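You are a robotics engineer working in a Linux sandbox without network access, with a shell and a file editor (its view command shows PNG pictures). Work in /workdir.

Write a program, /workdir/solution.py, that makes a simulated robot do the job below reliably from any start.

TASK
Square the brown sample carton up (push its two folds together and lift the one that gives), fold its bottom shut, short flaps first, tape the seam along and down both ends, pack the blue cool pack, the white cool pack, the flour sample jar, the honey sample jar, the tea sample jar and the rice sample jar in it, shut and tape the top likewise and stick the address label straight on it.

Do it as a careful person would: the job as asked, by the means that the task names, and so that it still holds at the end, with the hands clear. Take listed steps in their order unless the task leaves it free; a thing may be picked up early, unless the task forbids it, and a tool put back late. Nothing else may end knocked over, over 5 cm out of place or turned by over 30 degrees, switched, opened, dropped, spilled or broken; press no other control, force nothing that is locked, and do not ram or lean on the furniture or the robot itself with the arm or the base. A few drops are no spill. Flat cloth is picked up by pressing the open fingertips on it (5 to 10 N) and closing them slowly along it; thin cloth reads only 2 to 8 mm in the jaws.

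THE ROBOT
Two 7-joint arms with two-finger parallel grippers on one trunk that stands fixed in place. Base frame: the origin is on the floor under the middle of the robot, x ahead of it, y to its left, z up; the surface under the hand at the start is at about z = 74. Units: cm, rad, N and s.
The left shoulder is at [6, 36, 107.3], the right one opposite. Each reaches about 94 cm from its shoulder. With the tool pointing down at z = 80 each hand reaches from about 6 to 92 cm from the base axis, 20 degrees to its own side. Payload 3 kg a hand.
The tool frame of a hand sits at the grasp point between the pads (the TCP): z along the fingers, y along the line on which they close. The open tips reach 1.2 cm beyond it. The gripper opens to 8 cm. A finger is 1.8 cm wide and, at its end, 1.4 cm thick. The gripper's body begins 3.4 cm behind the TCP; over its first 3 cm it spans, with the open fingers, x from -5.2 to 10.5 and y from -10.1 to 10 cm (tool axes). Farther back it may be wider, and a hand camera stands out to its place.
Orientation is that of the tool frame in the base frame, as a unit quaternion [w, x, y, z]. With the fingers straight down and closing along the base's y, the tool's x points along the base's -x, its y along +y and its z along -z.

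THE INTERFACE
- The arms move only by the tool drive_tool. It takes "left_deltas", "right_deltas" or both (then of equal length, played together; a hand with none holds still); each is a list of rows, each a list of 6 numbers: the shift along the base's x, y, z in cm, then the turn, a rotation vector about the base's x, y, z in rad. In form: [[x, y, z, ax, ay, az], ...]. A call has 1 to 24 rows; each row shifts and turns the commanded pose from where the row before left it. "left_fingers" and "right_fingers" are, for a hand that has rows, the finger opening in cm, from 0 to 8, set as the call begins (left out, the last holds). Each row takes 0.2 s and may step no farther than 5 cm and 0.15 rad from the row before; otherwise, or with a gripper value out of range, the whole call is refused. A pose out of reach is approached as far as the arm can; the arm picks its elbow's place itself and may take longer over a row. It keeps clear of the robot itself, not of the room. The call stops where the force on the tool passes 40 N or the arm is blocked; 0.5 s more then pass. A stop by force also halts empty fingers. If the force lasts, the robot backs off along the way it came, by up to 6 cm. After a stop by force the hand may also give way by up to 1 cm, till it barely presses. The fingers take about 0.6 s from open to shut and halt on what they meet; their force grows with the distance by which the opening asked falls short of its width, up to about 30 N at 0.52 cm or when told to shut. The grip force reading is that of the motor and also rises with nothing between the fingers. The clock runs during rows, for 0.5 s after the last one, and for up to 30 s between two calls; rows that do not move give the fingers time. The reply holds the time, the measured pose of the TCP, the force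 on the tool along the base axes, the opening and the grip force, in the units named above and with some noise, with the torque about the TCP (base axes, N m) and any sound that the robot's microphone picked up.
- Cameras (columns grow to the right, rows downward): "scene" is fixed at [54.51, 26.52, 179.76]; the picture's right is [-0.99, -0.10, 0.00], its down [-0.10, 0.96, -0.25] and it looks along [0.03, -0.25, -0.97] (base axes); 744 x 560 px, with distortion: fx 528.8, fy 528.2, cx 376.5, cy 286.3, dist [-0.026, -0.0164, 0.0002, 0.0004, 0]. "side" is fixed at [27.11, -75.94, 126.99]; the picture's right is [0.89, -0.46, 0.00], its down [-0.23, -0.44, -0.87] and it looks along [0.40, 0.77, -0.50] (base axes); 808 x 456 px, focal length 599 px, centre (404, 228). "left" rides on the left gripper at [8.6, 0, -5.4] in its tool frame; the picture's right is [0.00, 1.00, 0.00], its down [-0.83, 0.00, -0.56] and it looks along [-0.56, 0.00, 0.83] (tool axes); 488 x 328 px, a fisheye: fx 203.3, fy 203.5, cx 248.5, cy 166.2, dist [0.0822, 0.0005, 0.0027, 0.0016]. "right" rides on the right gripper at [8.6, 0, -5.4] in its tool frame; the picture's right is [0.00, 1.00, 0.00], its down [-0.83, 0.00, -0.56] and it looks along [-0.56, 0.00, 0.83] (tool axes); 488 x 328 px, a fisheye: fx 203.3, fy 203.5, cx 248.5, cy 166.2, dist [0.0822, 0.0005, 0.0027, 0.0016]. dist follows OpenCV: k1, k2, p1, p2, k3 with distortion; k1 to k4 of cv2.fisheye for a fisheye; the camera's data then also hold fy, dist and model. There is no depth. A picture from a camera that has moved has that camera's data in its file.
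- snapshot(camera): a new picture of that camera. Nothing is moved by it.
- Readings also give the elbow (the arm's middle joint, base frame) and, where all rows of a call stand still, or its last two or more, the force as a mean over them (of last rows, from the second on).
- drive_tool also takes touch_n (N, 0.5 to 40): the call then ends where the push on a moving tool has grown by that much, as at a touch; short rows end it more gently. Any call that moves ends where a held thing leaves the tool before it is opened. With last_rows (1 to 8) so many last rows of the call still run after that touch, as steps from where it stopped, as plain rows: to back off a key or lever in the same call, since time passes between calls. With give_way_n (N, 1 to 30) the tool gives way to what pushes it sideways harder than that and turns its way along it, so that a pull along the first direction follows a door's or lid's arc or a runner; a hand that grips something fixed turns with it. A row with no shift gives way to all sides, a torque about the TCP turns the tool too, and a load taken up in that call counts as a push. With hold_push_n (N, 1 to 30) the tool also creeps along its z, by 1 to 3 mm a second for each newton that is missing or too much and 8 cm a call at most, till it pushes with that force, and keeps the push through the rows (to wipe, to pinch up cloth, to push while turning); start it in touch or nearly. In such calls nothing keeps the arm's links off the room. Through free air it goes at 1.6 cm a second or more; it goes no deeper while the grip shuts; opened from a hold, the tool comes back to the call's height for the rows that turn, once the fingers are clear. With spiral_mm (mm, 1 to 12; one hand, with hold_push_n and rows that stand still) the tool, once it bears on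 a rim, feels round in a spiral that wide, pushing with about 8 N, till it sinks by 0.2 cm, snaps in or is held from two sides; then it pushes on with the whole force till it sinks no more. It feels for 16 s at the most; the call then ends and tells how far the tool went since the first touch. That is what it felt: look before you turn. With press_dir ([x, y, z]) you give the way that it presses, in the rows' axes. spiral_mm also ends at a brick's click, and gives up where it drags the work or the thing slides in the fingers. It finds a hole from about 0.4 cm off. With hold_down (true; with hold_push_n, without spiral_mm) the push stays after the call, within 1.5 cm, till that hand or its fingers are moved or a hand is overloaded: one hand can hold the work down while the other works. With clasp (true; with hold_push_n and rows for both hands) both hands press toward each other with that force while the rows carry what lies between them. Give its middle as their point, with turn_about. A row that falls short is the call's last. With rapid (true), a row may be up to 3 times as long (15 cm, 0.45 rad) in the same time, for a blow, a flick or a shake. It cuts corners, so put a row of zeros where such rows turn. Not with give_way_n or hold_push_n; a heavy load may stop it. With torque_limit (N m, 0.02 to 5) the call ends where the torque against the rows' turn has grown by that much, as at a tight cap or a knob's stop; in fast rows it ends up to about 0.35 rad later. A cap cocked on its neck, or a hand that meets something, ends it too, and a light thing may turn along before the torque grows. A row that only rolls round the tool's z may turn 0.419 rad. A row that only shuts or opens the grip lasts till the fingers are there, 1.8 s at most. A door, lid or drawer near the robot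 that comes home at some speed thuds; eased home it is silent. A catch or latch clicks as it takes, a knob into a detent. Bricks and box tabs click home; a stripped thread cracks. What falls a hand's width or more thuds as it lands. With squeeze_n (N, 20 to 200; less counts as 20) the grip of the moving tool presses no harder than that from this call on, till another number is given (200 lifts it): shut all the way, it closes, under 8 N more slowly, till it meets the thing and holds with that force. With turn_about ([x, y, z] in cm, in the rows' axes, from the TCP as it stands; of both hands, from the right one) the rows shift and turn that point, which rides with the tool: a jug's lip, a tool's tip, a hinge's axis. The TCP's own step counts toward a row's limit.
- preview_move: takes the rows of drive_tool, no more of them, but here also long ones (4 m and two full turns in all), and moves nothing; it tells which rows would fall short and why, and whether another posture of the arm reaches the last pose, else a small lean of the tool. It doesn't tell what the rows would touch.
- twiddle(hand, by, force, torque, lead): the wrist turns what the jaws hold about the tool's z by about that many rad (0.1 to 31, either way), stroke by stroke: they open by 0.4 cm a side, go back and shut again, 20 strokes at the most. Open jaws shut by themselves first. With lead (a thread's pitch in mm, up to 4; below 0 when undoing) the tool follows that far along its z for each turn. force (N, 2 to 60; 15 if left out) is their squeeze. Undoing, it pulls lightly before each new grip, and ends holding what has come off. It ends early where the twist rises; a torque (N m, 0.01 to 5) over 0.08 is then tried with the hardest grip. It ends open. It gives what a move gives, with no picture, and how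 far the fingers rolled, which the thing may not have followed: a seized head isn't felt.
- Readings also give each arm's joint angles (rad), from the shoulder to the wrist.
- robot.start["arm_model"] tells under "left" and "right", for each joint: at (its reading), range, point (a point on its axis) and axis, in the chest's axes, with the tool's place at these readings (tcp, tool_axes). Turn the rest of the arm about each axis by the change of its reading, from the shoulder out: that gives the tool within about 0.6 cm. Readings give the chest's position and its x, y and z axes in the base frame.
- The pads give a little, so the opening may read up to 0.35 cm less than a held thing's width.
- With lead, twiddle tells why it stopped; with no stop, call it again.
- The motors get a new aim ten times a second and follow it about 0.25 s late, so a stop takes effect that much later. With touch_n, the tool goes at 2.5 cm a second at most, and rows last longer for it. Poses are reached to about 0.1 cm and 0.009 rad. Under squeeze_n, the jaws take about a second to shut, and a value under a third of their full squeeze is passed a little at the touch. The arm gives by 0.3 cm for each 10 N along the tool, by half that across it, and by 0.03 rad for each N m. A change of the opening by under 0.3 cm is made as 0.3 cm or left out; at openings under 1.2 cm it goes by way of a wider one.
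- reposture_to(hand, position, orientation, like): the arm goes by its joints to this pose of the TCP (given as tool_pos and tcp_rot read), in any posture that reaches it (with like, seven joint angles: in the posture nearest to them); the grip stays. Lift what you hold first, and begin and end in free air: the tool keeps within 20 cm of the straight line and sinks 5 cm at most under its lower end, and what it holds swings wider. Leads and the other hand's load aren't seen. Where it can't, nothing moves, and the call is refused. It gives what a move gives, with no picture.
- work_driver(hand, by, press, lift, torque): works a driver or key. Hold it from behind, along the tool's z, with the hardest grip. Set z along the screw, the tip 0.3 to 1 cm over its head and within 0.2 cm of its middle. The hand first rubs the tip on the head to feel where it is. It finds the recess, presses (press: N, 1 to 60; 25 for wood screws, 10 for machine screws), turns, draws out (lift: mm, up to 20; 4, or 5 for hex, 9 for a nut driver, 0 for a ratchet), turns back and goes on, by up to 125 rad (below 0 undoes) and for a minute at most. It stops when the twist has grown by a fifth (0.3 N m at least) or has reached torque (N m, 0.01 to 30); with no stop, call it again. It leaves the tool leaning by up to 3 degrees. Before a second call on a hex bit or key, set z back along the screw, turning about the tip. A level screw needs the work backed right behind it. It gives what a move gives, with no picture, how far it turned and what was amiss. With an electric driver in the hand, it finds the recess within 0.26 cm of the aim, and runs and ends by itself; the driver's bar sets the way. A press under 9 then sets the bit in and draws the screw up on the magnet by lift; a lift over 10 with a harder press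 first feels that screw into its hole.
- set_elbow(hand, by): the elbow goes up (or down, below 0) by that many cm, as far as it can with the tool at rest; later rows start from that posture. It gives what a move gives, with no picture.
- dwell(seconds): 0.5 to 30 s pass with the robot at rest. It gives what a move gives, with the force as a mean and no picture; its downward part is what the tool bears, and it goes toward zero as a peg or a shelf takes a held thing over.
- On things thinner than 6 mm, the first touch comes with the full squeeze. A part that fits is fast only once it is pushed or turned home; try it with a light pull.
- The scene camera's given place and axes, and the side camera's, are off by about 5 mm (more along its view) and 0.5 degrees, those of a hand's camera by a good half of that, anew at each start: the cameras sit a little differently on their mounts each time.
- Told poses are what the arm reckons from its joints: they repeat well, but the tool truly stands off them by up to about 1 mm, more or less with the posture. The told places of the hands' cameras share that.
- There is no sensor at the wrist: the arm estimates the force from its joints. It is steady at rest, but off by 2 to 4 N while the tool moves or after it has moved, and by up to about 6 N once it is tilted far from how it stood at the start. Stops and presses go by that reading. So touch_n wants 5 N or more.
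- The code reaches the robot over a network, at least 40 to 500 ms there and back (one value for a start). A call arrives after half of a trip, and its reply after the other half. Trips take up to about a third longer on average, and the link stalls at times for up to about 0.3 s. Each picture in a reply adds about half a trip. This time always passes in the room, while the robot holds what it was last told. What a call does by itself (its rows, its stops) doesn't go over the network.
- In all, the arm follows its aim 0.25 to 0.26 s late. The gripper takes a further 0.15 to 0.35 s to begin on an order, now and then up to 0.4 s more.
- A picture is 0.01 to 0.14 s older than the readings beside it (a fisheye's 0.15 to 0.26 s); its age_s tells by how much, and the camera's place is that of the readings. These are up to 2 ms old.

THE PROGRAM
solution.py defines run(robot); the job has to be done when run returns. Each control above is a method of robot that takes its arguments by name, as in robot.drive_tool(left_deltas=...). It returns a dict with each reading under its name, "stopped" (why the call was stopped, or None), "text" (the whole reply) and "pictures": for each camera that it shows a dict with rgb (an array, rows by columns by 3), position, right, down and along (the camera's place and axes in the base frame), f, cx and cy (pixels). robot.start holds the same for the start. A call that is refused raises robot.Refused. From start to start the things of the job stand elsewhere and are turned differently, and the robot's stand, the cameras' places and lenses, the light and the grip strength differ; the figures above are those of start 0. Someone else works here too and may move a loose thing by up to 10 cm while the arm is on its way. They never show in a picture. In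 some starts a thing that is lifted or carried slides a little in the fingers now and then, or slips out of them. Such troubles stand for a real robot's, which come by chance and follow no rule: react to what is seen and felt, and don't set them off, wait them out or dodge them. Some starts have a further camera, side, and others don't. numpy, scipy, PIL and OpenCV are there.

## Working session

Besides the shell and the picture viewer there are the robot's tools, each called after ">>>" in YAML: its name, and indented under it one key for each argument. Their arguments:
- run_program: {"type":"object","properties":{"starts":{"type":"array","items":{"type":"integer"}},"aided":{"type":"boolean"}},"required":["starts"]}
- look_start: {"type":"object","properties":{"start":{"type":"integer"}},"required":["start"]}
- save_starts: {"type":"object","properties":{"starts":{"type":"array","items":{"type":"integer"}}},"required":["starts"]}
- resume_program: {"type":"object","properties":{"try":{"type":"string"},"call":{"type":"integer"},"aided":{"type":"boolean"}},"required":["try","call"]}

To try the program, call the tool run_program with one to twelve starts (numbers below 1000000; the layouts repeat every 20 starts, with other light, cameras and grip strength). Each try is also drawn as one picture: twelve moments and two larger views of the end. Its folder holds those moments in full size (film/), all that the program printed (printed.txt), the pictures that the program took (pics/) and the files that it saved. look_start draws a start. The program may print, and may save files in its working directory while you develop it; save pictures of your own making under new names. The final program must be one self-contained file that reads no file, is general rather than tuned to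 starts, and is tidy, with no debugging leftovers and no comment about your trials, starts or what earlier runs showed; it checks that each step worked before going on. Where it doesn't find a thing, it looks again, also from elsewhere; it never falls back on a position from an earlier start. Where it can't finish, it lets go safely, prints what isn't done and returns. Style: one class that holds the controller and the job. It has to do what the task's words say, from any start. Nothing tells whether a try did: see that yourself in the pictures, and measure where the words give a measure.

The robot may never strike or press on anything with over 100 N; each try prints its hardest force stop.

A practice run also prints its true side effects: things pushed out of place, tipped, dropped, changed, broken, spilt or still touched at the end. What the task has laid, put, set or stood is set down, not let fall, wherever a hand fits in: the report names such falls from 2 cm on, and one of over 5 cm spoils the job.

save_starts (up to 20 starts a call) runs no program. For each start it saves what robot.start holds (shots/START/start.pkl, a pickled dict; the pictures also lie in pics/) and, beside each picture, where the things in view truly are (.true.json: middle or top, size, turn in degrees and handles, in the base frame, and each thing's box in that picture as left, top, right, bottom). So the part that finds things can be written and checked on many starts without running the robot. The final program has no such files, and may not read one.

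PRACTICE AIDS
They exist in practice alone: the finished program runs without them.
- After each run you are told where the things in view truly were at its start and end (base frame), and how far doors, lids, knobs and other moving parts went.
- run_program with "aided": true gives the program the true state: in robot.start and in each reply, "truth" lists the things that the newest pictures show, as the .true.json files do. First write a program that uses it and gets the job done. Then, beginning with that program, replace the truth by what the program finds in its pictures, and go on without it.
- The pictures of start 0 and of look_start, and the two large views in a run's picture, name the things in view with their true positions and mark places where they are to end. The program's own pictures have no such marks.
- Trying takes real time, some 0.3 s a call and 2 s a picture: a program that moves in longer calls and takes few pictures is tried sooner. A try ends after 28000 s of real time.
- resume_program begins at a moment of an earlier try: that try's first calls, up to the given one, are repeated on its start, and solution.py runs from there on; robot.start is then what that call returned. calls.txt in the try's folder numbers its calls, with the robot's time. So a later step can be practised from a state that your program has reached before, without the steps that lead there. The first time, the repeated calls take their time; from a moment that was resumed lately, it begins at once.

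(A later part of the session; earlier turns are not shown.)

```bash
cd /workdir/dev; grep -h RES ../runs/067*/log.txt | sed 's/RES //'; grep -c 'leant' ../runs/067*/log.txt
```

```text
35.5 30 20 [13.8, 13.0, 10.5, 2.2, 2.2, 2.2, 13.9, 17.3, 18.2] [-0.4 -0.9  0.6  2.8  0.5  1.3 -3.2]
35.5 30 90 [14.3, 13.4, 10.8, 1.9, 1.9, 1.9, 14.5, 18.3, 19.1] [-0.5 -1.   0.6  2.8  0.5  1.3 -2. ]
35.5 30 160 [15.7, 14.8, 11.9, 1.2, 1.2, 1.2, 14.9, 18.6, 19.4] [-0.5 -1.   0.6  2.8  0.5  1.3 -0.8]
35.5 30 260 [15.5, 14.4, 11.7, 2.3, 2.4, 2.4, 14.0, 17.3, 18.1] [-0.4 -0.9  0.6  2.8  0.5  1.3  1. ]
33 38 20 [13.8, 23.2, 29.3, 9.5, 9.5, 9.5, 26.2, 31.8, 32.6] [-0.9 -1.2  0.7  2.8  0.7  1.5 -3.4]
33 38 90 [16.7, 22.6, 28.3, 28.1, 28.1, 28.1, 28.5, 31.2, 32.1] [-0.9 -1.2  0.7  2.8  0.7  1.5 -2.2]
33 38 160 [16.0, 22.6, 28.3, 28.1, 28.1, 28.1, 28.6, 31.1, 32.1] [-0.9 -1.2  0.7  2.8  0.7  1.5 -1. ]
33 38 260 [15.7, 22.9, 28.7, 27.7, 27.7, 27.7, 28.3, 31.4, 32.3] [-0.9 -1.2  0.7  2.8  0.7  1.5  0.8]
30 15 20 [13.6, 15.6, 18.3, 23.8, 23.8, 23.8, 16.5, 13.5, 11.7] [-0.  -0.9  0.7  2.7  0.5  1.3 -3.3]
30 15 90 [17.3, 19.2, 23.1, 30.9, 30.9, 30.9, 23.1, 18.7, 16.8] [-0.2 -1.   0.8  2.7  0.7  1.4 -2.2]
30 15 160 [14.4, 16.5, 19.4, 26.4, 26.4, 26.4, 19.1, 15.9, 14.1] [-0.1 -1.   0.7  2.7  0.6  1.3 -0.9]
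30 15 260 [15.7, 17.7, 21.2, 28.2, 28.3, 28.3, 21.1, 17.3, 15.4] [-0.2 -1.   0.8  2.7  0.6  1.3  0.8]
38 40 20 [13.7, 11.4, 6.9, 0.3, 0.3, 0.3, 7.3, 12.2, 14.3] [-0.5 -0.8  0.3  2.7  0.2  1.1 -3. ]
38 40 90 [15.9, 13.1, 7.8, -0.5, -0.5, -0.5, 8.3, 14.3, 16.7] [-0.6 -0.8  0.4  2.7  0.3  1.2 -1.8]
38 40 160 [16.2, 13.0, 7.8, -0.6, -0.6, -0.6, 8.5, 14.4, 17.3] [-0.6 -0.8  0.4  2.7  0.3  1.2 -0.6]
38 40 260 [15.1, 12.4, 7.6, -0.1, -0.1, -0.1, 7.6, 12.9, 14.9] [-0.5 -0.8  0.3  2.7  0.3  1.1  1.2]
41 42 20 [7.3, 6.0, 3.9, 1.7, 1.7, 1.7, 3.9, 6.6, 7.5] [-0.2 -0.6  0.1  2.7  0.   1.1 -2.8]
41 42 90 [7.4, 5.9, 3.8, 1.8, 1.8, 1.8, 3.9, 6.4, 7.4] [-0.2 -0.6  0.   2.7  0.   1.1 -1.6]
41 42 160 [7.8, 6.2, 4.0, 1.5, 1.5, 1.5, 4.0, 6.5, 7.7] [-0.2 -0.6  0.1  2.7  0.   1.1 -0.4]
41 42 260 [8.0, 6.6, 4.1, 1.3, 1.3, 1.3, 4.2, 7.1, 8.1] [-0.3 -0.6  0.1  2.7  0.1  1.1  1.3]
31 30 20 [13.3, 27.3, 'a pose is out of reach'] [-0.7 -1.4  1.4  3.   1.4  1.4 -3.6]
31 30 90 [14.0, 27.1, 'a pose is out of reach'] [-0.7 -1.6  1.5  3.   1.5  1.7 -2.4]
31 30 160 [15.6, 27.3, 'a pose is out of reach'] [-0.7 -1.6  1.4  3.   1.5  1.6 -1.2]
31 30 260 [15.4, 27.3, 'a pose is out of reach'] [-0.7 -1.6  1.4  3.   1.4  1.6  0.5]
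0
```

```bash
cd /workdir/dev; ls; wc -l src/*; cat b
```

```text
b
cam.py
e1.py
e2.py
e3.py
e4.py
e5.py
e6.py
e7.py
ed1.py
ed2.py
ed3.py
ed4.py
ed5.py
f1.py
g1.py
g2.py
g3.py
hdr.py
k1.py
k2.py
k3.py
kin.py
lay.py
lf
lg
lgs
lib0.py
lq
mk.sh
mont.py
p1.py
p2.py
p2lib.py
p3.py
p3lib.py
p4.py
p5.py
p6.py
p7.py
sm
src
src_ctx10
src_ctx8a
src_ctx9
sub.py
t.py
t1.py
t2.py
t3.py
t4.py
t5.py
t6.py
t7.py
t8.py
t_ik.py
v1.py
v2.py
v3.py
v4.py
v5.py
v6.py
v7.py
vis.py
vw.py
x1.py
x10.py
x9.py
x_label_ok.py
xe.py
xj.py
xs.py
xt.py
zf.py
  112 src/00_head.py
  222 src/10_ctl.py
   67 src/15_cam.py
  224 src/17_fit.py
  511 src/30_work.py
  237 src/40_pack.py
   92 src/50_label.py
   56 src/60_job.py
  105 src/80_dev.py
   16 src/82_truth.py
    2 src/89_run.py
 1644 total
#!/usr/bin/env python3
"""build solution.py: ./b [final] [notruth] [from=RUN:STAGE] [until=STAGE] [check=a,b] [x=extra.py]"""
import re, sys, glob, base64, pickle, py_compile
a = dict((x.split('=', 1) + [1])[:2] for x in sys.argv[1:])
fs = sorted(glob.glob('/workdir/dev/src/*.py')); num = lambda f: int(f.split('/')[-1][:2])
src = ''.join(open(f).read() for f in fs if num(f) < 80)
if 'final' in a: src = re.sub(r'(?m)^ +self\.note\(.*\n', '', src).rstrip() + '\n\n\ndef run(robot):\n    Packer(robot).run()\n'
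else:
    cfg = {k: a[k] for k in ('until',) if k in a}; cfg['check'] = a.get('check', '').split(',')
    if 'rows' in a: cfg['rows'] = int(a['rows'])
    if 'budget' in a: cfg['budget'] = int(a['budget'])
    if 'from' in a:
        r, st = a['from'].split(':'); d = glob.glob(f'/workdir/runs/{r}*')[0]; raw = open(f'{d}/state_{st}.pkl', 'rb').read()
        cfg['state'] = base64.b64encode(raw).decode(); print('resume', d.split('/')[-1], 'call', pickle.loads(raw).get('n', 0))
    src += f'\nCFG = {cfg!r}\n' + open('/workdir/dev/src/80_dev.py').read()
    if 'notruth' not in a: src += open('/workdir/dev/src/82_truth.py').read()
    if 'x' in a: src += open('/workdir/dev/' + a['x']).read()
    src += open('/workdir/dev/src/89_run.py').read()
open('/workdir/solution.py', 'w').write(src); py_compile.compile('/workdir/solution.py', doraise=True)
```

```bash
cd /workdir/dev; cat src/00_head* src/10_ctl.py
```

```text
"""Erects a flat carton, tapes its bottom, packs it, tapes its top and labels it. Units: cm, degrees, N."""
from contextlib import suppress

import cv2
import numpy as np
from scipy import ndimage, optimize, stats
from scipy.spatial.transform import Rotation

X, Y, Z = np.eye(3)
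HANDS = ('left', 'right')
ROWS = 24                       # the most that one call takes
TABLE, LOW, HIGH = 74, 87, 106  # height of the table top, of a hand clear of the loose things, of the carton too
LONG, SHORT = 12.2, 8.7         # from the carton's middle to the middle of an end wall, of a side wall
CARD, FLAP = .35, 8.6           # the card's thickness, a flap's length
END, SIDE = LONG + CARD / 2, SHORT + CARD / 2
BOTTOM_UP, TOP_UP = 92.9, 84.6  # height of the shut face with the carton upside down, upright
LANE, PARK = -20, -66           # y at which the carton is worked on, at which the tape gun waits
WORK, TAPE = 90, 20             # heading of the carton's long axis for packing, for taping
PACKING = (  # thing, lane, where along the carton it is set down, where its rim is then shoved to
    ('blue cool pack', -1, 2.5, 6.7), ('white cool pack', -1, -1.75, -6.7), ('flour sample jar', 1, 2.5, 7.15),
    ('honey sample jar', 1, 2.5, 2.5), ('tea sample jar', 1, -1.7, 0), ('rice sample jar', -1, 0, 0))
TINTS = {'brown': ((.26, .01, -.27), 16), 'orange': ((.52, 0, -.52), 12), 'red': ((.7, -.32, -.38), 12),
         'yellow': ((.47, .2, -.67), 9), 'green': ((-.36, .44, -.08), 22), 'blue': ((-.3, -.02, .32), 20)}
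WHITES = {'white': 1, 'pale': .9}  # brightness against the table's from which on a thing counts as such
CHART, CELL = ((14, 112), (-84, 66)), .2  # the stretch of the table top that is charted, and how finely


def vec(*values):
    return np.array(values, float)


def unit(v):
    return np.asarray(v, float) / np.linalg.norm(v)


def sin(deg):
    return np.sin(np.radians(deg))


def cos(deg):
    return np.cos(np.radians(deg))


def rot(axis, deg):
    return Rotation.from_rotvec(unit(axis) * np.radians(deg)).as_matrix()


def heading(deg):
    return vec(cos(deg), sin(deg), 0)


def bearing(v):
    return float(np.degrees(np.arctan2(v[1], v[0])))


def frame(z, x):
    """The tool's axes with the fingers along z and the camera's side toward x."""
    z = unit(z)
    x = unit(x - z * (x @ z))
    return np.column_stack([x, np.cross(z, x), z])


def leaning(side, deg, camera):
    """The tool's axes with the fingers down and the wrist leaning toward a side."""
    return frame(-Z * cos(deg) - side * sin(deg), camera)


def block(x, y, low, high):
    """The corners of a block of these half lengths, between two heights."""
    return np.array([(i * x, j * y, z) for i in (-1, 1) for j in (-1, 1) for z in (low, high)])


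def drum(radius, low, high):
    return np.array([radius * heading(angle) + z * Z for angle in range(0, 360, 20) for z in (low, high)])


def placed(points, pose):
    """The points of a shape that stands at x, y and heading."""
    return points @ np.array([heading(pose[2]), heading(pose[2] + 90), Z]) + vec(*pose[:2], 0)


LID, PACK, PACK_ON_EDGE = drum(2.3, 76.9, 78.1), block(4.25, 2.5, 75, 76.4), block(4.25, 1.2, 75, 79)
THINGS = {  # how well it has to fit, the headings to try, then the convex parts with their colours
    'flat carton': (.42, range(-90, 90, 15), ('brown', block(13.6, 20.55, 74.2, 75))),
    'tape gun': (.33, range(0, 360, 10), ('red', drum(3.3, 79.8, 79.8)), ('orange', drum(5.35, 74.6, 79.5)),
                 ('red', block(6.25, 1.1, 75.2, 78.6) - (12.8, 2.83, 0))),
    'label': (.45, range(-40, 41, 20), ('white', block(3.3, 3.8, 81.5, 81.5) + 1.65 * X),
              ('black', block(5.9, 6, 74.3, 81.4) + 3.35 * X)),
    'blue cool pack': (.47, range(0, 180, 20), ('blue', PACK)),
    'white cool pack': (.44, range(0, 180, 20), ('pale', PACK)),
    'flour sample jar': (.5, [0], ('red', LID)),
    'honey sample jar': (.5, [0], ('yellow', LID)),
    'tea sample jar': (.5, [0], ('green', LID)),
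    'rice sample jar': (.5, [0], ('black', LID)),
}
FEEDER = np.vstack([block(6.3, 6.3, 74, 81.5) + 3.35 * X, block(5.2, 4.1, 81.5, 81.5)])
GUN = np.vstack([drum(5.8, 74, 80), block(15.8, 1.8, 74, 80) - (3.7, 4.4, 0)])
BODIES = {'label': FEEDER, 'tape gun': GUN, 'flat carton': block(13.6, 20.55, 74, 75.2),
          **{name: drum(2.4, 74, 78.1) if 'jar' in name else block(4.25, 2.5, 74, 76.4) for name, *_ in PACKING}}
PALM = np.array([(x, y, -3.4) for x in (-2.2, 2.2) for y in np.linspace(-10.1, 10.1, 9)]  # the hand's underside
                + [(x, y, z) for x, z in ((-5.2, -4.5), (7.7, -4.9), (10.5, -4.9)) for y in (-1.8, 1.8)])
WRIST = drum(6.5, -15, -27)[::3]


class Trouble(Exception):
    """A step did not work."""


class Stuck(Exception):
    """A step did not work however often it was begun."""


class Packer:
    def __init__(self, robot):
        self.robot = robot
        self.now = robot.start
        self.aim = {hand: self.pose(hand) for hand in HANDS}
        self.arms, self.chest = robot.start['arm_model'], vec(*robot.start['chest position'])
        self.heard = ''
        self.edge, self.back, self.wall = 22, 112, 53
        self.work_place = self.tape_place = self.gun_home = self.gun_park = None
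        self.places = {}  # x, y and heading of the things on the table
        self.fallen = {}  # things that have slipped, with the tilt at which they lie
        self.held = {}    # for a hand, its load and the pose in which it took that
        self.middle, self.yaw, self.level = None, WORK, BOTTOM_UP
        self.shape = None  # the carton's half length, half width and height while it is a plain block
        self.floor = None  # the colours in the open carton at the last look
        self.taped, self.label_side, self.label = False, 0, None
        self.gun_taken, self.gun_turn, self.gun_sunk, self.gun_reach = None, np.eye(3), 0, 0

    # ------------------------------------------------------------------ moving and feeling

    def pose(self, hand):
        w, x, y, z = self.now[hand + '_tcp_rot']
        return vec(*self.now[hand + '_tool_pos']), Rotation.from_quat([x, y, z, w]).as_matrix()

    def force(self, hand):
        return vec(*self.now[hand + '_force'])

    def width(self, hand):
        return self.now[hand + '_gripper_width']

    def call(self, name, **args):
        """Uses one of the robot's controls, and keeps track of what is heard and of what slips from the hands."""
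        try:
            reply = getattr(self.robot, name)(**args)
        except self.robot.Refused as refusal:
            raise Trouble(refusal) from None
        if 'left_tool_pos' in reply:
            self.now = reply
        self.heard += ''.join(line for line in reply['text'].splitlines() if line.startswith('heard'))
        for hand, (thing, *_) in list(self.held.items()):
            if f'{hand} hand): the held thing left' in reply['text'] or self.width(hand) < 1 and thing != 'label':
                del self.held[hand]
                if thing != 'label':
                    self.places[thing], self.fallen[thing] = vec(*self.pose(hand)[0][:2], self.places[thing][2]), 0
                raise Trouble(f'the {thing} has slipped')
        return reply

    def move(self, left=None, right=None, step=4., turn=.14, grip=None, roughly=False, **options):
        """Drives the hands through equally many poses; None in a pose keeps that part. Tells whether a touch ended it."""
        paths = {hand: path for hand, path in zip(HANDS, (left, right)) if path}
        rows, ends = {hand: [] for hand in paths}, {hand: [] for hand in paths}
        last = dict(self.aim)
        for poses in zip(*paths.values()):
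            legs = {}
            for hand, (p, axes) in zip(paths, poses):
                p0, axes0 = last[hand]
                last[hand] = (p0 if p is None else p, axes0 if axes is None else axes)
                legs[hand] = (p0, axes0, last[hand][0] - p0, Rotation.from_matrix(last[hand][1] @ axes0.T).as_rotvec())
            count = max(1, *(int(np.ceil(max(np.linalg.norm(shift) / step, np.linalg.norm(spin) / turn) - 1e-6))
                             for _, _, shift, spin in legs.values()))
            for hand, (p0, axes0, shift, spin) in legs.items():
                for k in range(1, count + 1):
                    rows[hand].append((np.r_[shift, spin] / count).tolist())
                    ends[hand].append((p0 + shift * k / count,
                                       Rotation.from_rotvec(spin * k / count).as_matrix() @ axes0))
        fingers = {hand + '_fingers': float(width) for hand, width in (grip or {}).items()}
        for first in range(0, len(next(iter(rows.values()))), ROWS):
            reply = self.call('drive_tool', **{hand + '_deltas': rows[hand][first:first + ROWS] for hand in paths},
                              **fingers, **options)
            for hand in paths:
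                self.aim[hand] = ends[hand][first:first + ROWS][-1]
            short = 'out of reach' in reply['text'] and any(
                np.linalg.norm(self.aim[hand][0] - self.pose(hand)[0]) > .6 for hand in paths)
            if reply['stopped'] or 'out of reach' in reply['text']:
                self.aim.update({hand: self.pose(hand) for hand in (HANDS if reply['stopped'] else paths)})
            if 'as much as was asked' in (reply['stopped'] or ''):
                return True
            if reply['stopped'] or short and not roughly:
                raise Trouble(reply['stopped'] or 'a pose is out of reach')
        return False

    def go(self, hand, *poses, width=None, **options):
        return self.move(**{hand: poses}, grip=None if width is None else {hand: width}, **options)

    def shift(self, hand, by, **options):
        return self.go(hand, (self.aim[hand][0] + by, None), **options)

    def both(self, poses, **options):
        return self.move([pair[0] for pair in poses], [pair[1] for pair in poses], **options)

    def grip(self, hand, width, **options):
        self.go(hand, *[(None, None)] * 4, width=width, **options)
        return self.width(hand)

    def wait(self, seconds):
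        self.call('dwell', seconds=seconds)

    def press(self, hand, way, newtons, reach, stiffness=45., rest=None):
        """Moves along a way in short steps till the hand pushes that hard. Tells whether it does."""
        rest = self.force(hand) if rest is None else rest
        gone = 0
        for _ in range(int(reach / .08) + 1):
            lacking = newtons + (self.force(hand) - rest) @ way
            if lacking < 1 or gone >= reach:
                break
            step = float(np.clip(lacking / stiffness, .08, .4))
            self.go(hand, (self.aim[hand][0] + step * way, None), (None, None))
            gone += step
        return newtons + (self.force(hand) - rest) @ way < 1

    def retire(self, *hands):
        """Lifts hands clear and takes them to the side."""
        rests = {hand: vec(48, 28 if hand == 'left' else -48, 110) for hand in hands}
        hands = [hand for hand in HANDS[::-1] if hand in rests and np.linalg.norm(self.aim[hand][0] - rests[hand]) > 1]
        if any(self.aim[hand][0][2] < 109 for hand in hands):
            self.move(**{hand: [self.rise(hand, 110)] for hand in hands}, roughly=True)
        for hand in hands:
            self.carry(hand, rests[hand])

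    def carry(self, hand, p, spin=180., pitch=0., height=HIGH):
        """Takes a hand over the table to a place, with the camera toward a heading and the elbow up.

        In a plain move the elbow would drift sideways as the wrist turns, and there is a wall beside it.
        """
        if self.aim[hand][0][2] < height - .5:
            self.go(hand, self.rise(hand, height), roughly=True)
        side = 1 if hand == 'left' else -1
        inward = np.arctan2(36 - side * p[1], p[0] - 6)
        self.swing(hand, vec(p[0], p[1], max(p[2], height)), leaning(heading(spin), pitch, heading(spin)),
                   [inward, .2, 0, 2, 0, 1, inward + side * np.radians(spin - 180)])

    def posture(self, hand, p, axes, like):
        """Joint angles for a pose that are like the given ones, but keep the elbow off the wall.

        Close to its shoulder the arm swings its elbow further out to whichever side it is on.
        """
        def misfit(joints):
            tcp, tool, outmost = self.arm(hand, joints)
            return np.r_[tcp - p, 30 * Rotation.from_matrix(tool @ axes.T).as_rotvec(), .2 * (joints - like),
                         max(outmost - bound, 0)]

        bound = np.interp(np.hypot(p[0] - 6, p[1] - 36), [32, 37], [38, self.wall - 4])
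        low, high = np.array(self.arms[hand]['range']).T + [[.06], [-.06]]
        return optimize.least_squares(misfit, np.clip(like, low, high), bounds=(low, high), max_nfev=40).x

    def swing(self, hand, p, axes, like, splits=1):
        """Takes a hand to a pose by the arm's joints; in two legs, if the robot finds no way there in one."""
        joints = self.posture(hand, p, axes, like)
        try:
            reply = self.call('reposture_to', hand=hand, position=p.tolist(), like=joints.tolist(),
                              orientation=np.roll(Rotation.from_matrix(axes).as_quat(), 1).tolist())
        except Trouble as trouble:
            if not splits or 'no way' not in str(trouble):
                raise
            halfway = (joints + self.now[hand + '_joint angles']) / 2
            self.swing(hand, (self.aim[hand][0] + p) / 2, self.arm(hand, halfway)[1], halfway, splits - 1)
            return self.swing(hand, p, axes, joints, splits - 1)
        self.aim[hand] = self.pose(hand)
        if reply['stopped']:
            raise Trouble(reply['stopped'])

    def arm(self, hand, joints):
        """The tool's place and axes at these joint angles, and the greatest y that the elbow's housing reaches."""
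        model = self.arms[hand]
        turn, shift, hinges = np.eye(3), self.chest, []
        for point, axis, change in zip(np.array(model['point']), np.array(model['axis']), joints - np.array(model['at'])):
            hinges.append((turn @ point + shift, turn @ axis))
            turn = turn @ rot(axis, np.degrees(change))
            shift = hinges[-1][0] - turn @ point
        elbow, axis = hinges[3]
        return turn @ model['tcp'] + shift, turn @ np.array(model['tool_axes']).T, elbow[1] + 7.2 * abs(axis[1]) + 6.3

    def rise(self, hand, z):
        """The pose of a hand, raised to at least that height."""
        p, axes = self.aim[hand]
        return vec(p[0], p[1], max(p[2], z)), axes

    def set_down(self, hand, p, axes):
        """Lowers a hand's load toward a pose till it stands, and lets go of it."""
        z = self.aim[hand][0][2]
        self.go(hand, *[(vec(*p[:2], min(z, most)), axes) for most in (HIGH, p[2] + 8)], step=3, turn=.1)
        self.go(hand, (p, axes), step=.5, touch_n=14)
        self.grip(hand, min(self.width(hand) + 3, 8))
        del self.held[hand]
        self.shift(hand, 20 * Z)

    def let_go(self):
        """Takes the hands off the work, and puts back what they carry unless it sticks to them."""
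        self.aim = {hand: self.pose(hand) for hand in HANDS}
        self.wait(2)
        for hand in HANDS[::-1]:
            if hand not in self.held:
                self.grip(hand, max(self.width(hand), 2.5), roughly=True)
            fingers = self.aim[hand][1][:, 2]
            taping = hand == 'right' and hand in self.held and fingers[2] > -.5
            self.shift(hand, -(18 if taping else 3) * fingers, step=1.5, roughly=True)
        if self.aim['left'][0][1] < self.aim['right'][0][1]:  # the arms are crossed
            self.go('left', self.rise('left', self.level + 12), roughly=True)
            self.shift('left', 22 * Y, roughly=True)
        for hand in HANDS[::-1]:
            self.go(hand, self.rise(hand, HIGH), roughly=True)
        for hand, (name, p, axes) in list(self.held.items()):
            if name != 'label':
                self.carry(hand, p, bearing(axes[:, 0]) % 360)
                self.set_down(hand, p, axes)
        self.retire(*HANDS)

    # ------------------------------------------------------------------ the carton's frame

    @property
    def along(self):
        """The carton's long axis, toward its left or far end."""
        return heading(self.yaw)

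    @property
    def across(self):
        """The carton's short axis, toward its near or left side."""
        return heading(self.yaw + 90)

    def at(self, along, across, z):
        return vec(*self.middle[:2], z) + along * self.along + across * self.across
```

```bash
cd /workdir/dev; cat src/15_cam.py src/17_fit.py
```

```text
    # ------------------------------------------------------------------ seeing

    @staticmethod
    def pixels(picture, points):
        """Where points of the base frame lie in a picture; nan behind the camera."""
        offset = points - np.asarray(picture['position'])
        x, y, z = (offset @ np.asarray(picture[axis]) for axis in ('right', 'down', 'along'))
        k = picture.get('dist', np.zeros(5))
        if picture.get('model') == 'fisheye':
            radius = np.hypot(x, y) + 1e-9
            angle = np.arctan2(radius, z)
            gain = angle * np.polyval([*k[3::-1], 1], angle ** 2) / radius
            u, v = x * gain, y * gain
        else:
            z = np.where(z > 1, z, np.nan)
            x, y = x / z, y / z
            square = np.where(x * x + y * y < 1.2, x * x + y * y, np.nan)
            gain = np.polyval([k[4], k[1], k[0], 1], square)
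            u = x * gain + 2 * k[2] * x * y + k[3] * (square + 2 * x * x)
            v = y * gain + 2 * k[3] * x * y + k[2] * (square + 2 * y * y)
        return picture['f'] * u + picture['cx'], picture.get('fy', picture['f']) * v + picture['cy']

    def colours(self, picture, points):
        """The colours that a picture shows at a grid of points."""
        u, v = (np.nan_to_num(p, nan=-9).astype(np.float32) for p in self.pixels(picture, points))
        return cv2.remap(picture['rgb'], u, v, cv2.INTER_LINEAR).astype(np.float32) + 2

    def chart(self, picture):
        """The picture as it falls on the table top, with colours relative to the top's own.

        The chart's rows run along x and its columns along y.
        """
        x, y = np.meshgrid(*(np.arange(low, high, CELL) for low, high in CHART), indexing='ij')
        u, v = (np.nan_to_num(p, nan=-9).astype(np.float32)
                for p in self.pixels(picture, np.dstack([x, y, np.full_like(x, TABLE)])))
        rows, columns = picture['rgb'].shape[:2]
        seen = (u > 1) & (u < columns - 2) & (v > 1) & (v < rows - 2)
        if picture.get('model') == 'fisheye':
            seen &= (v < .66 * rows) & (np.hypot(u - columns / 2, v - rows / 2) < .47 * columns)
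        rgb = cv2.GaussianBlur(cv2.remap(picture['rgb'], u, v, cv2.INTER_CUBIC).astype(np.float32), (0, 0), .8) + 2
        light = rgb.mean(axis=2)
        tint = rgb / light[..., None]
        grey = seen & (np.abs(tint - 1).max(axis=2) < .16) & (light > 50) & (x > self.edge) & (y > -75) & (y < 48)
        if grey.sum() < 500:
            raise Trouble('the table is not in view')
        own = np.median(tint[grey], axis=0)
        grey = seen & (np.abs(tint - own).max(axis=2) < .05) & (light > .7 * np.median(light[grey]))
        coarse = np.where(grey, light, np.nan)[::10, ::10]
        nearest = ndimage.distance_transform_edt(np.isnan(coarse), return_distances=False, return_indices=True)
        ground = ndimage.gaussian_filter(ndimage.median_filter(coarse[tuple(nearest)], 11), 1.5)
        rgb /= own * cv2.resize(ground, light.shape[::-1])[..., None]
        return {'eye': np.asarray(picture['position']), 'rgb': rgb, 'seen': seen}

    @staticmethod
    def cells(chart, points):
        """Where points of the base frame lie in a chart, as rows and columns."""
        eye = chart['eye']
        fallen = eye + (points - eye) * ((eye[2] - TABLE) / (eye[2] - points[..., 2]))[..., None]
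        return (fallen[..., :2] - np.array(CHART)[:, 0]) / CELL

    @staticmethod
    def place(chart, cell, z):
        """The point at that height which lies at a row and column of a chart."""
        eye = chart['eye']
        fallen = vec(*(np.asarray(cell) * CELL + np.array(CHART)[:, 0]), TABLE)
        return eye + (fallen - eye) * (eye[2] - z) / (eye[2] - TABLE)


    @staticmethod
    def likeness(chart, colour):
        """How much each cell of a chart has that colour, from 0 to 1."""
        light = chart['rgb'].mean(axis=2)
        tint = chart['rgb'] / light[..., None] - 1
        strength = np.linalg.norm(tint, axis=2)
        if colour == 'any':
            like = np.clip(np.max([(strength - .05) / .07, (light - 1.1) / .15, (.7 - light) / .2], axis=0), 0, 1)
        elif colour in WHITES:
            like = np.clip((light - WHITES[colour]) / .23, 0, 1) * np.clip((.3 - strength) / .1, 0, 1)
        elif colour == 'black':
            like = np.clip((.85 - light) / .35, 0, 1) * np.clip((.4 - strength) / .15, 0, 1)
        else:
            own, spread = vec(*TINTS[colour][0]), TINTS[colour][1]
            share = tint @ unit(own)
            off = np.degrees(np.arccos(np.clip(share / (strength + 1e-6), -1, 1)))
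            like = np.clip(1.5 * share / np.linalg.norm(own) - .3, 0, 1) * np.clip(2 - off / spread, 0, 1)
        return np.where(chart['seen'], like, 0).astype(np.float32)

    def contrast(self, chart, like, corners, margin):
        """How well the outline of a convex body parts a colour from its surroundings, at most 1."""
        hull = cv2.convexHull(self.cells(chart, corners).astype(np.float32))[:, 0].astype(float)
        hull = np.vstack([hull, hull[:1]])
        sides = np.diff(hull, axis=0)
        lengths = np.linalg.norm(sides, axis=1) + 1e-9
        run = np.r_[0, np.cumsum(lengths)]
        marks = (np.arange(96) + .5) / 96 * run[-1]
        side = np.searchsorted(run, marks) - 1
        way = sides[side] / lengths[side, None]
        edge, outward = hull[side] + way * (marks - run[side])[:, None], way[:, ::-1] * (1, -1) * margin / CELL
        inner, outer, *seen = (ndimage.map_coordinates(layer, (edge + k * outward).T, order=1)
                               for layer, k in ((like, -1), (like, 1), (chart['seen'], -2), (chart['seen'], 2)))
        seen = seen[0] & seen[1]
        return float(((inner - outer) * seen).sum() / max(seen.sum(), 60))

    def fit(self, chart, parts, guesses, margin=.4):
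        """Finds, from guesses on, the x, y and heading at which convex parts fit their likenesses best, and how well."""
        def misfit(pose, stage):
            return -np.mean([self.contrast(chart, layers[stage], placed(corners, pose), widths[stage])
                             for layers, corners in blurred])

        size = max(np.linalg.norm(corners[:, :2], axis=1).max() for _, corners in parts)
        widths = max(2 * margin, size / 12), margin
        blurred = [([cv2.GaussianBlur(like, (0, 0), blur / CELL) for blur in (.75 * widths[0], margin / 2)], corners)
                   for like, corners in parts]
        found = []
        for pose in sorted(guesses, key=lambda guess: misfit(guess, 0))[:4]:
            for stage, width in enumerate(widths):
                simplex = pose + np.vstack([0 * X, np.diag([width, width, np.degrees(width / size)])])
                best = optimize.minimize(misfit, pose, (stage,), 'Nelder-Mead', options={
                    'initial_simplex': simplex, 'xatol': .02, 'fatol': 1e-3, 'maxfev': 150})
                pose = best.x
            found.append((-best.fun, pose))
        return max(found, key=lambda pair: pair[0], default=(0, None))

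    def patches(self, chart, like, part):
        """The middles of the most marked patches of a colour on the table that are about as large as a part."""
        small, radius = like[::2, ::2], np.ptp(part[:, :2], axis=0).mean() / 2
        inner, outer = (cv2.GaussianBlur(small, (0, 0), k * radius / CELL / 2) for k in (.5, 1.1))
        relief = inner - outer
        peaks = np.argwhere((relief == ndimage.maximum_filter(relief, int(radius / CELL / 2))) & (relief > .06))
        places = [self.place(chart, 2 * peak, part[:, 2].mean()) for peak in peaks[np.argsort(-relief[tuple(peaks.T)])]]
        return [p for p in places if self.edge + 1 < p[0] < (95 if p[1] > 15 else min(self.back, 95)) and p[1] < self.wall][:6]

    def blank(self, chart, like, corners):
        hull = cv2.convexHull(np.round(self.cells(chart, corners)[:, ::-1]).astype(np.int32))
        cv2.fillConvexPoly(like, hull, 0)

    def sight(self, chart, name, near=False, shape=None):
        """How well a thing shows in a chart, and its x, y and heading; with near, only where it last was."""
        _, headings, *parts = THINGS[name]
        parts = [(self.likeness(chart, colour), corners if shape is None else shape) for colour, corners in parts]
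        like, corners = parts[0]
        for other in {'label', 'tape gun'} & set(self.places) - {name}:
            self.blank(chart, like, placed(BODIES[other], self.places[other]))
        if self.middle is not None:
            self.blank(chart, like, self.carton_body(.5))
        if near:
            return self.fit(chart, parts, [self.places[name]])
        return self.fit(chart, parts, [vec(*(p - placed(corners.mean(axis=0), (0, 0, yaw)))[:2], yaw)
                                       for p in self.patches(chart, like, corners) for yaw in headings])

    def sight_fallen(self, chart, name):
        """How well a jar that may lie any way up shows in a chart, its x, y and heading, and its tilt."""
        lid, whole = (self.likeness(chart, colour) for colour in (THINGS[name][2][0], 'any'))
        whole = np.maximum(whole, lid)
        for body in self.obstacles(name, margin=.5)[1:]:
            self.blank(chart, lid, body)
            self.blank(chart, whole, body)
        found = [(0, None, 0)]
        for guess in self.patches(chart, whole, BODIES[name]):
            cell = np.round(self.cells(chart, guess)).astype(int)
            windows = [cv2.getRectSubPix(like, (91, 91), cell[::-1].tolist()) for like in (lid, whole)]
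            for tilt, yaw in [(0, 0), (180, 0)] + [(90, yaw) for yaw in range(0, 360, 12)]:
                masks = self.draw_jar(chart, guess, rot(Z, yaw) @ rot(Y, tilt))
                around = cv2.dilate(masks[1], np.ones((9, 9)))
                error = sum(weight * cv2.matchTemplate(window, mask, cv2.TM_SQDIFF, mask=around)
                            for window, mask, weight in zip(windows, masks, (1.5, 1))) / masks[1].sum()
                least, _, (column, row), _ = cv2.minMaxLoc(error)
                found.append((1 - least, vec(*self.place(chart, cell + (row, column) - 10, guess[2])[:2], yaw), tilt))
        return max(found, key=lambda option: option[0])

    def draw_jar(self, chart, middle, turn):
        """The cells round its middle in which a chart would show a jar's lid, and those of the whole jar."""
        masks = np.zeros((2, 71, 71), np.float32)
        parts = [(drum(2.3, .85, 2.05) @ turn.T + middle, 1), (drum(2.15, -2.05, .85) @ turn.T + middle, 0)]
        for corners, lid in parts[::-1 if (chart['eye'] - middle) @ turn[:, 2] > 0 else 1]:
            cells = self.cells(chart, corners) - np.round(self.cells(chart, middle)) + 35
            for mask, value in zip(masks, (lid, 1)):
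                cv2.fillConvexPoly(mask, cv2.convexHull(np.round(cells[:, ::-1]).astype(np.int32)), value)
        return masks

    def picture(self, camera):
        return self.call('snapshot', camera=camera)['pictures'][camera]

    def look(self, camera):
        return self.chart(self.picture(camera))

    def view(self, hand, x, y, z=112., spin=180):
        """The picture from a hand that is taken there."""
        self.carry(hand, vec(x, y, z), spin)
        self.go(hand, (vec(x, y, z), None), (None, None), (None, None), width=None if hand in self.held else 8)
        return self.picture(hand)

    def spot(self, name, *charts, near=False):
        """Notes where a thing is, if one of the charts shows it. Tells whether one does."""
        least, tilt = THINGS[name][0], None
        if name in self.fallen and 'jar' in name:
            least, (score, place, tilt) = .42, self.sight_fallen(charts[0], name)
        elif name in self.fallen and 'pack' in name:
            score, place, tilt = max(((*self.sight(charts[0], name, near, shape), tilt)
                                      for shape, tilt in ((PACK, 0), (PACK_ON_EDGE, 90))), key=lambda option: option[0])
        else:
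            score, place = max((self.sight(chart, name, near) for chart in charts), key=lambda option: option[0])
        self.note('spot', name, round(score, 2), place, tilt)
        if score > least:
            self.places[name] = place
            if tilt is not None:
                self.fallen[name] = tilt
        return score > least

    def search(self, name):
        """Looks for a thing all over the table, from one place after another. Tells whether it was found."""
        for hand, x, y in (('left', 58, 5), ('left', 40, 25), ('left', 62, 30), ('right', 40, -15), ('right', 66, -15),
                           ('right', 40, -50), ('right', 62, -50)):
            self.retire(*(other for other in HANDS if other != hand))
            if self.spot(name, self.chart(self.view(hand, x, y))):
                return True
        return False

    def find(self, name, hand, height):
        """Where a thing is now, seen from close by."""
        for _ in range(4):
            x, y, _ = self.places[name]
            if self.spot(name, self.chart(self.view(hand, max(x - 4, 32), float(np.clip(y, -68, 38)), height))):
                if np.linalg.norm(self.places[name][:2] - (x, y)) < 4:
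                    return self.places[name]
            elif not self.search(name):
                break
        raise Trouble(f'the {name} was not found')

    def measure_table(self, charts):
        """Finds the table's near edge, the wall at its left and the foot of whatever stands at its back."""
        x, y = (np.arange(low, high, CELL) for low, high in CHART)
        edges, walls, feet = [(.06, self.edge)], [(.06, self.wall)], [self.back]
        for chart in charts:
            rgb = cv2.GaussianBlur(chart['rgb'], (0, 0), 2)
            seen = ndimage.binary_erosion(chart['seen'], iterations=8)
            steps = [np.linalg.norm(np.roll(rgb, 3, axis) - np.roll(rgb, -3, axis), axis=2) for axis in (0, 1)]
            edges += [(np.percentile(steps[0][row, seen[row]], 30), x[row]) for row in np.flatnonzero(x < 55)
                      if seen[row].sum() > 250]
            walls += [(np.percentile(steps[1][rows, column], 30), y[column]) for column in np.flatnonzero(y > 48)
                      if (rows := seen[:, column] & (x > 48)).sum() > 100]
            warm = ((rgb[..., 0] - rgb[..., 2]) / rgb.mean(axis=2) > .06).astype(np.float32) * seen
            for name, body in (('flat carton', block(15.5, 22.5, 74, 75)), ('tape gun', GUN), ('label', FEEDER)):
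                self.blank(chart, warm, placed(body, self.places[name]))
            warm = cv2.erode(warm, np.ones((10, 25), np.uint8))[:, (y > -32) & (y < -2)].any(axis=1)
            feet += list(x[warm & (x > self.places['flat carton'][0])][:1] - 1)
        self.edge, self.wall, self.back = max(edges)[1], max(walls)[1], min(feet)

    def survey(self):
        """Finds all things, and the places where there is room to work."""
        self.retire(*HANDS)
        charts = []
        for x in (36, 58):
            self.both([[(vec(x, y, 112), None) for y in (26, -30)]] * 3, grip={'left': 8, 'right': 8})
            charts += [self.look(hand) for hand in HANDS]
        for name in THINGS:
            if not self.spot(name, *charts) and not self.search(name):
                raise Trouble(f'the {name} was not found')
        self.measure_table(charts)
        self.note('table', self.edge, self.wall, self.back)
        self.work_place = vec(min(max(54, self.edge + 10), self.back - 12), LANE, TABLE)
        x = min(max(57, self.edge + 13), self.back - 17.5)
        self.tape_place = vec(x, LANE + np.interp(x, [48.5, 57], [8, 0]), TABLE)  # the gun has to pass the right shoulder
        self.gun_home = self.places['tape gun']
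        self.gun_park = vec(float(np.clip(self.gun_home[0], self.edge + 18, 68)), PARK + 2.83, 0)
        self.retire(*HANDS)

    def check_carton(self):
        """Looks at the carton from before and behind, which cancels the camera's errors. Gives the two pictures.

        Where the hands have put it is known better than it is seen, so its pose is mended only if it is clearly off.
        """
        body = block(*self.shape[:2], TABLE, self.shape[2])
        self.retire('left')
        for _ in range(3):
            x, y, z = self.at(0, 0, min(self.shape[2] + 24, 120))
            pictures = [self.view('right', *(vec(x, y, z) - 17 * heading(spin - 180)), spin)
                        for spin in (TAPE + 180, TAPE + 360)]
            guesses = [vec(x + i, y + j, self.yaw + turn) for i in range(-8, 9, 4) for j in range(-16, 17, 4)
                       for turn in (-40, -20, 0, 20, 40)]
            fits = [self.fit(chart, [(self.likeness(chart, 'brown'), body)], guesses) for chart in map(self.chart, pictures)]
            score, (*place, yaw) = (np.mean(values, axis=0) for values in zip(*fits))
            off = np.hypot(place[0] - x, place[1] - y)
            self.note('carton', round(score, 2), vec(*place, yaw) - (x, y, self.yaw))
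            if score > .3:
                if off > 1.3 or abs(yaw - self.yaw) > 4:
                    self.middle, self.yaw = vec(*place, TABLE), yaw
                if off < 4:
                    self.retire('right')
                    return pictures
        raise Trouble('the carton is not seen as it should stand')
```

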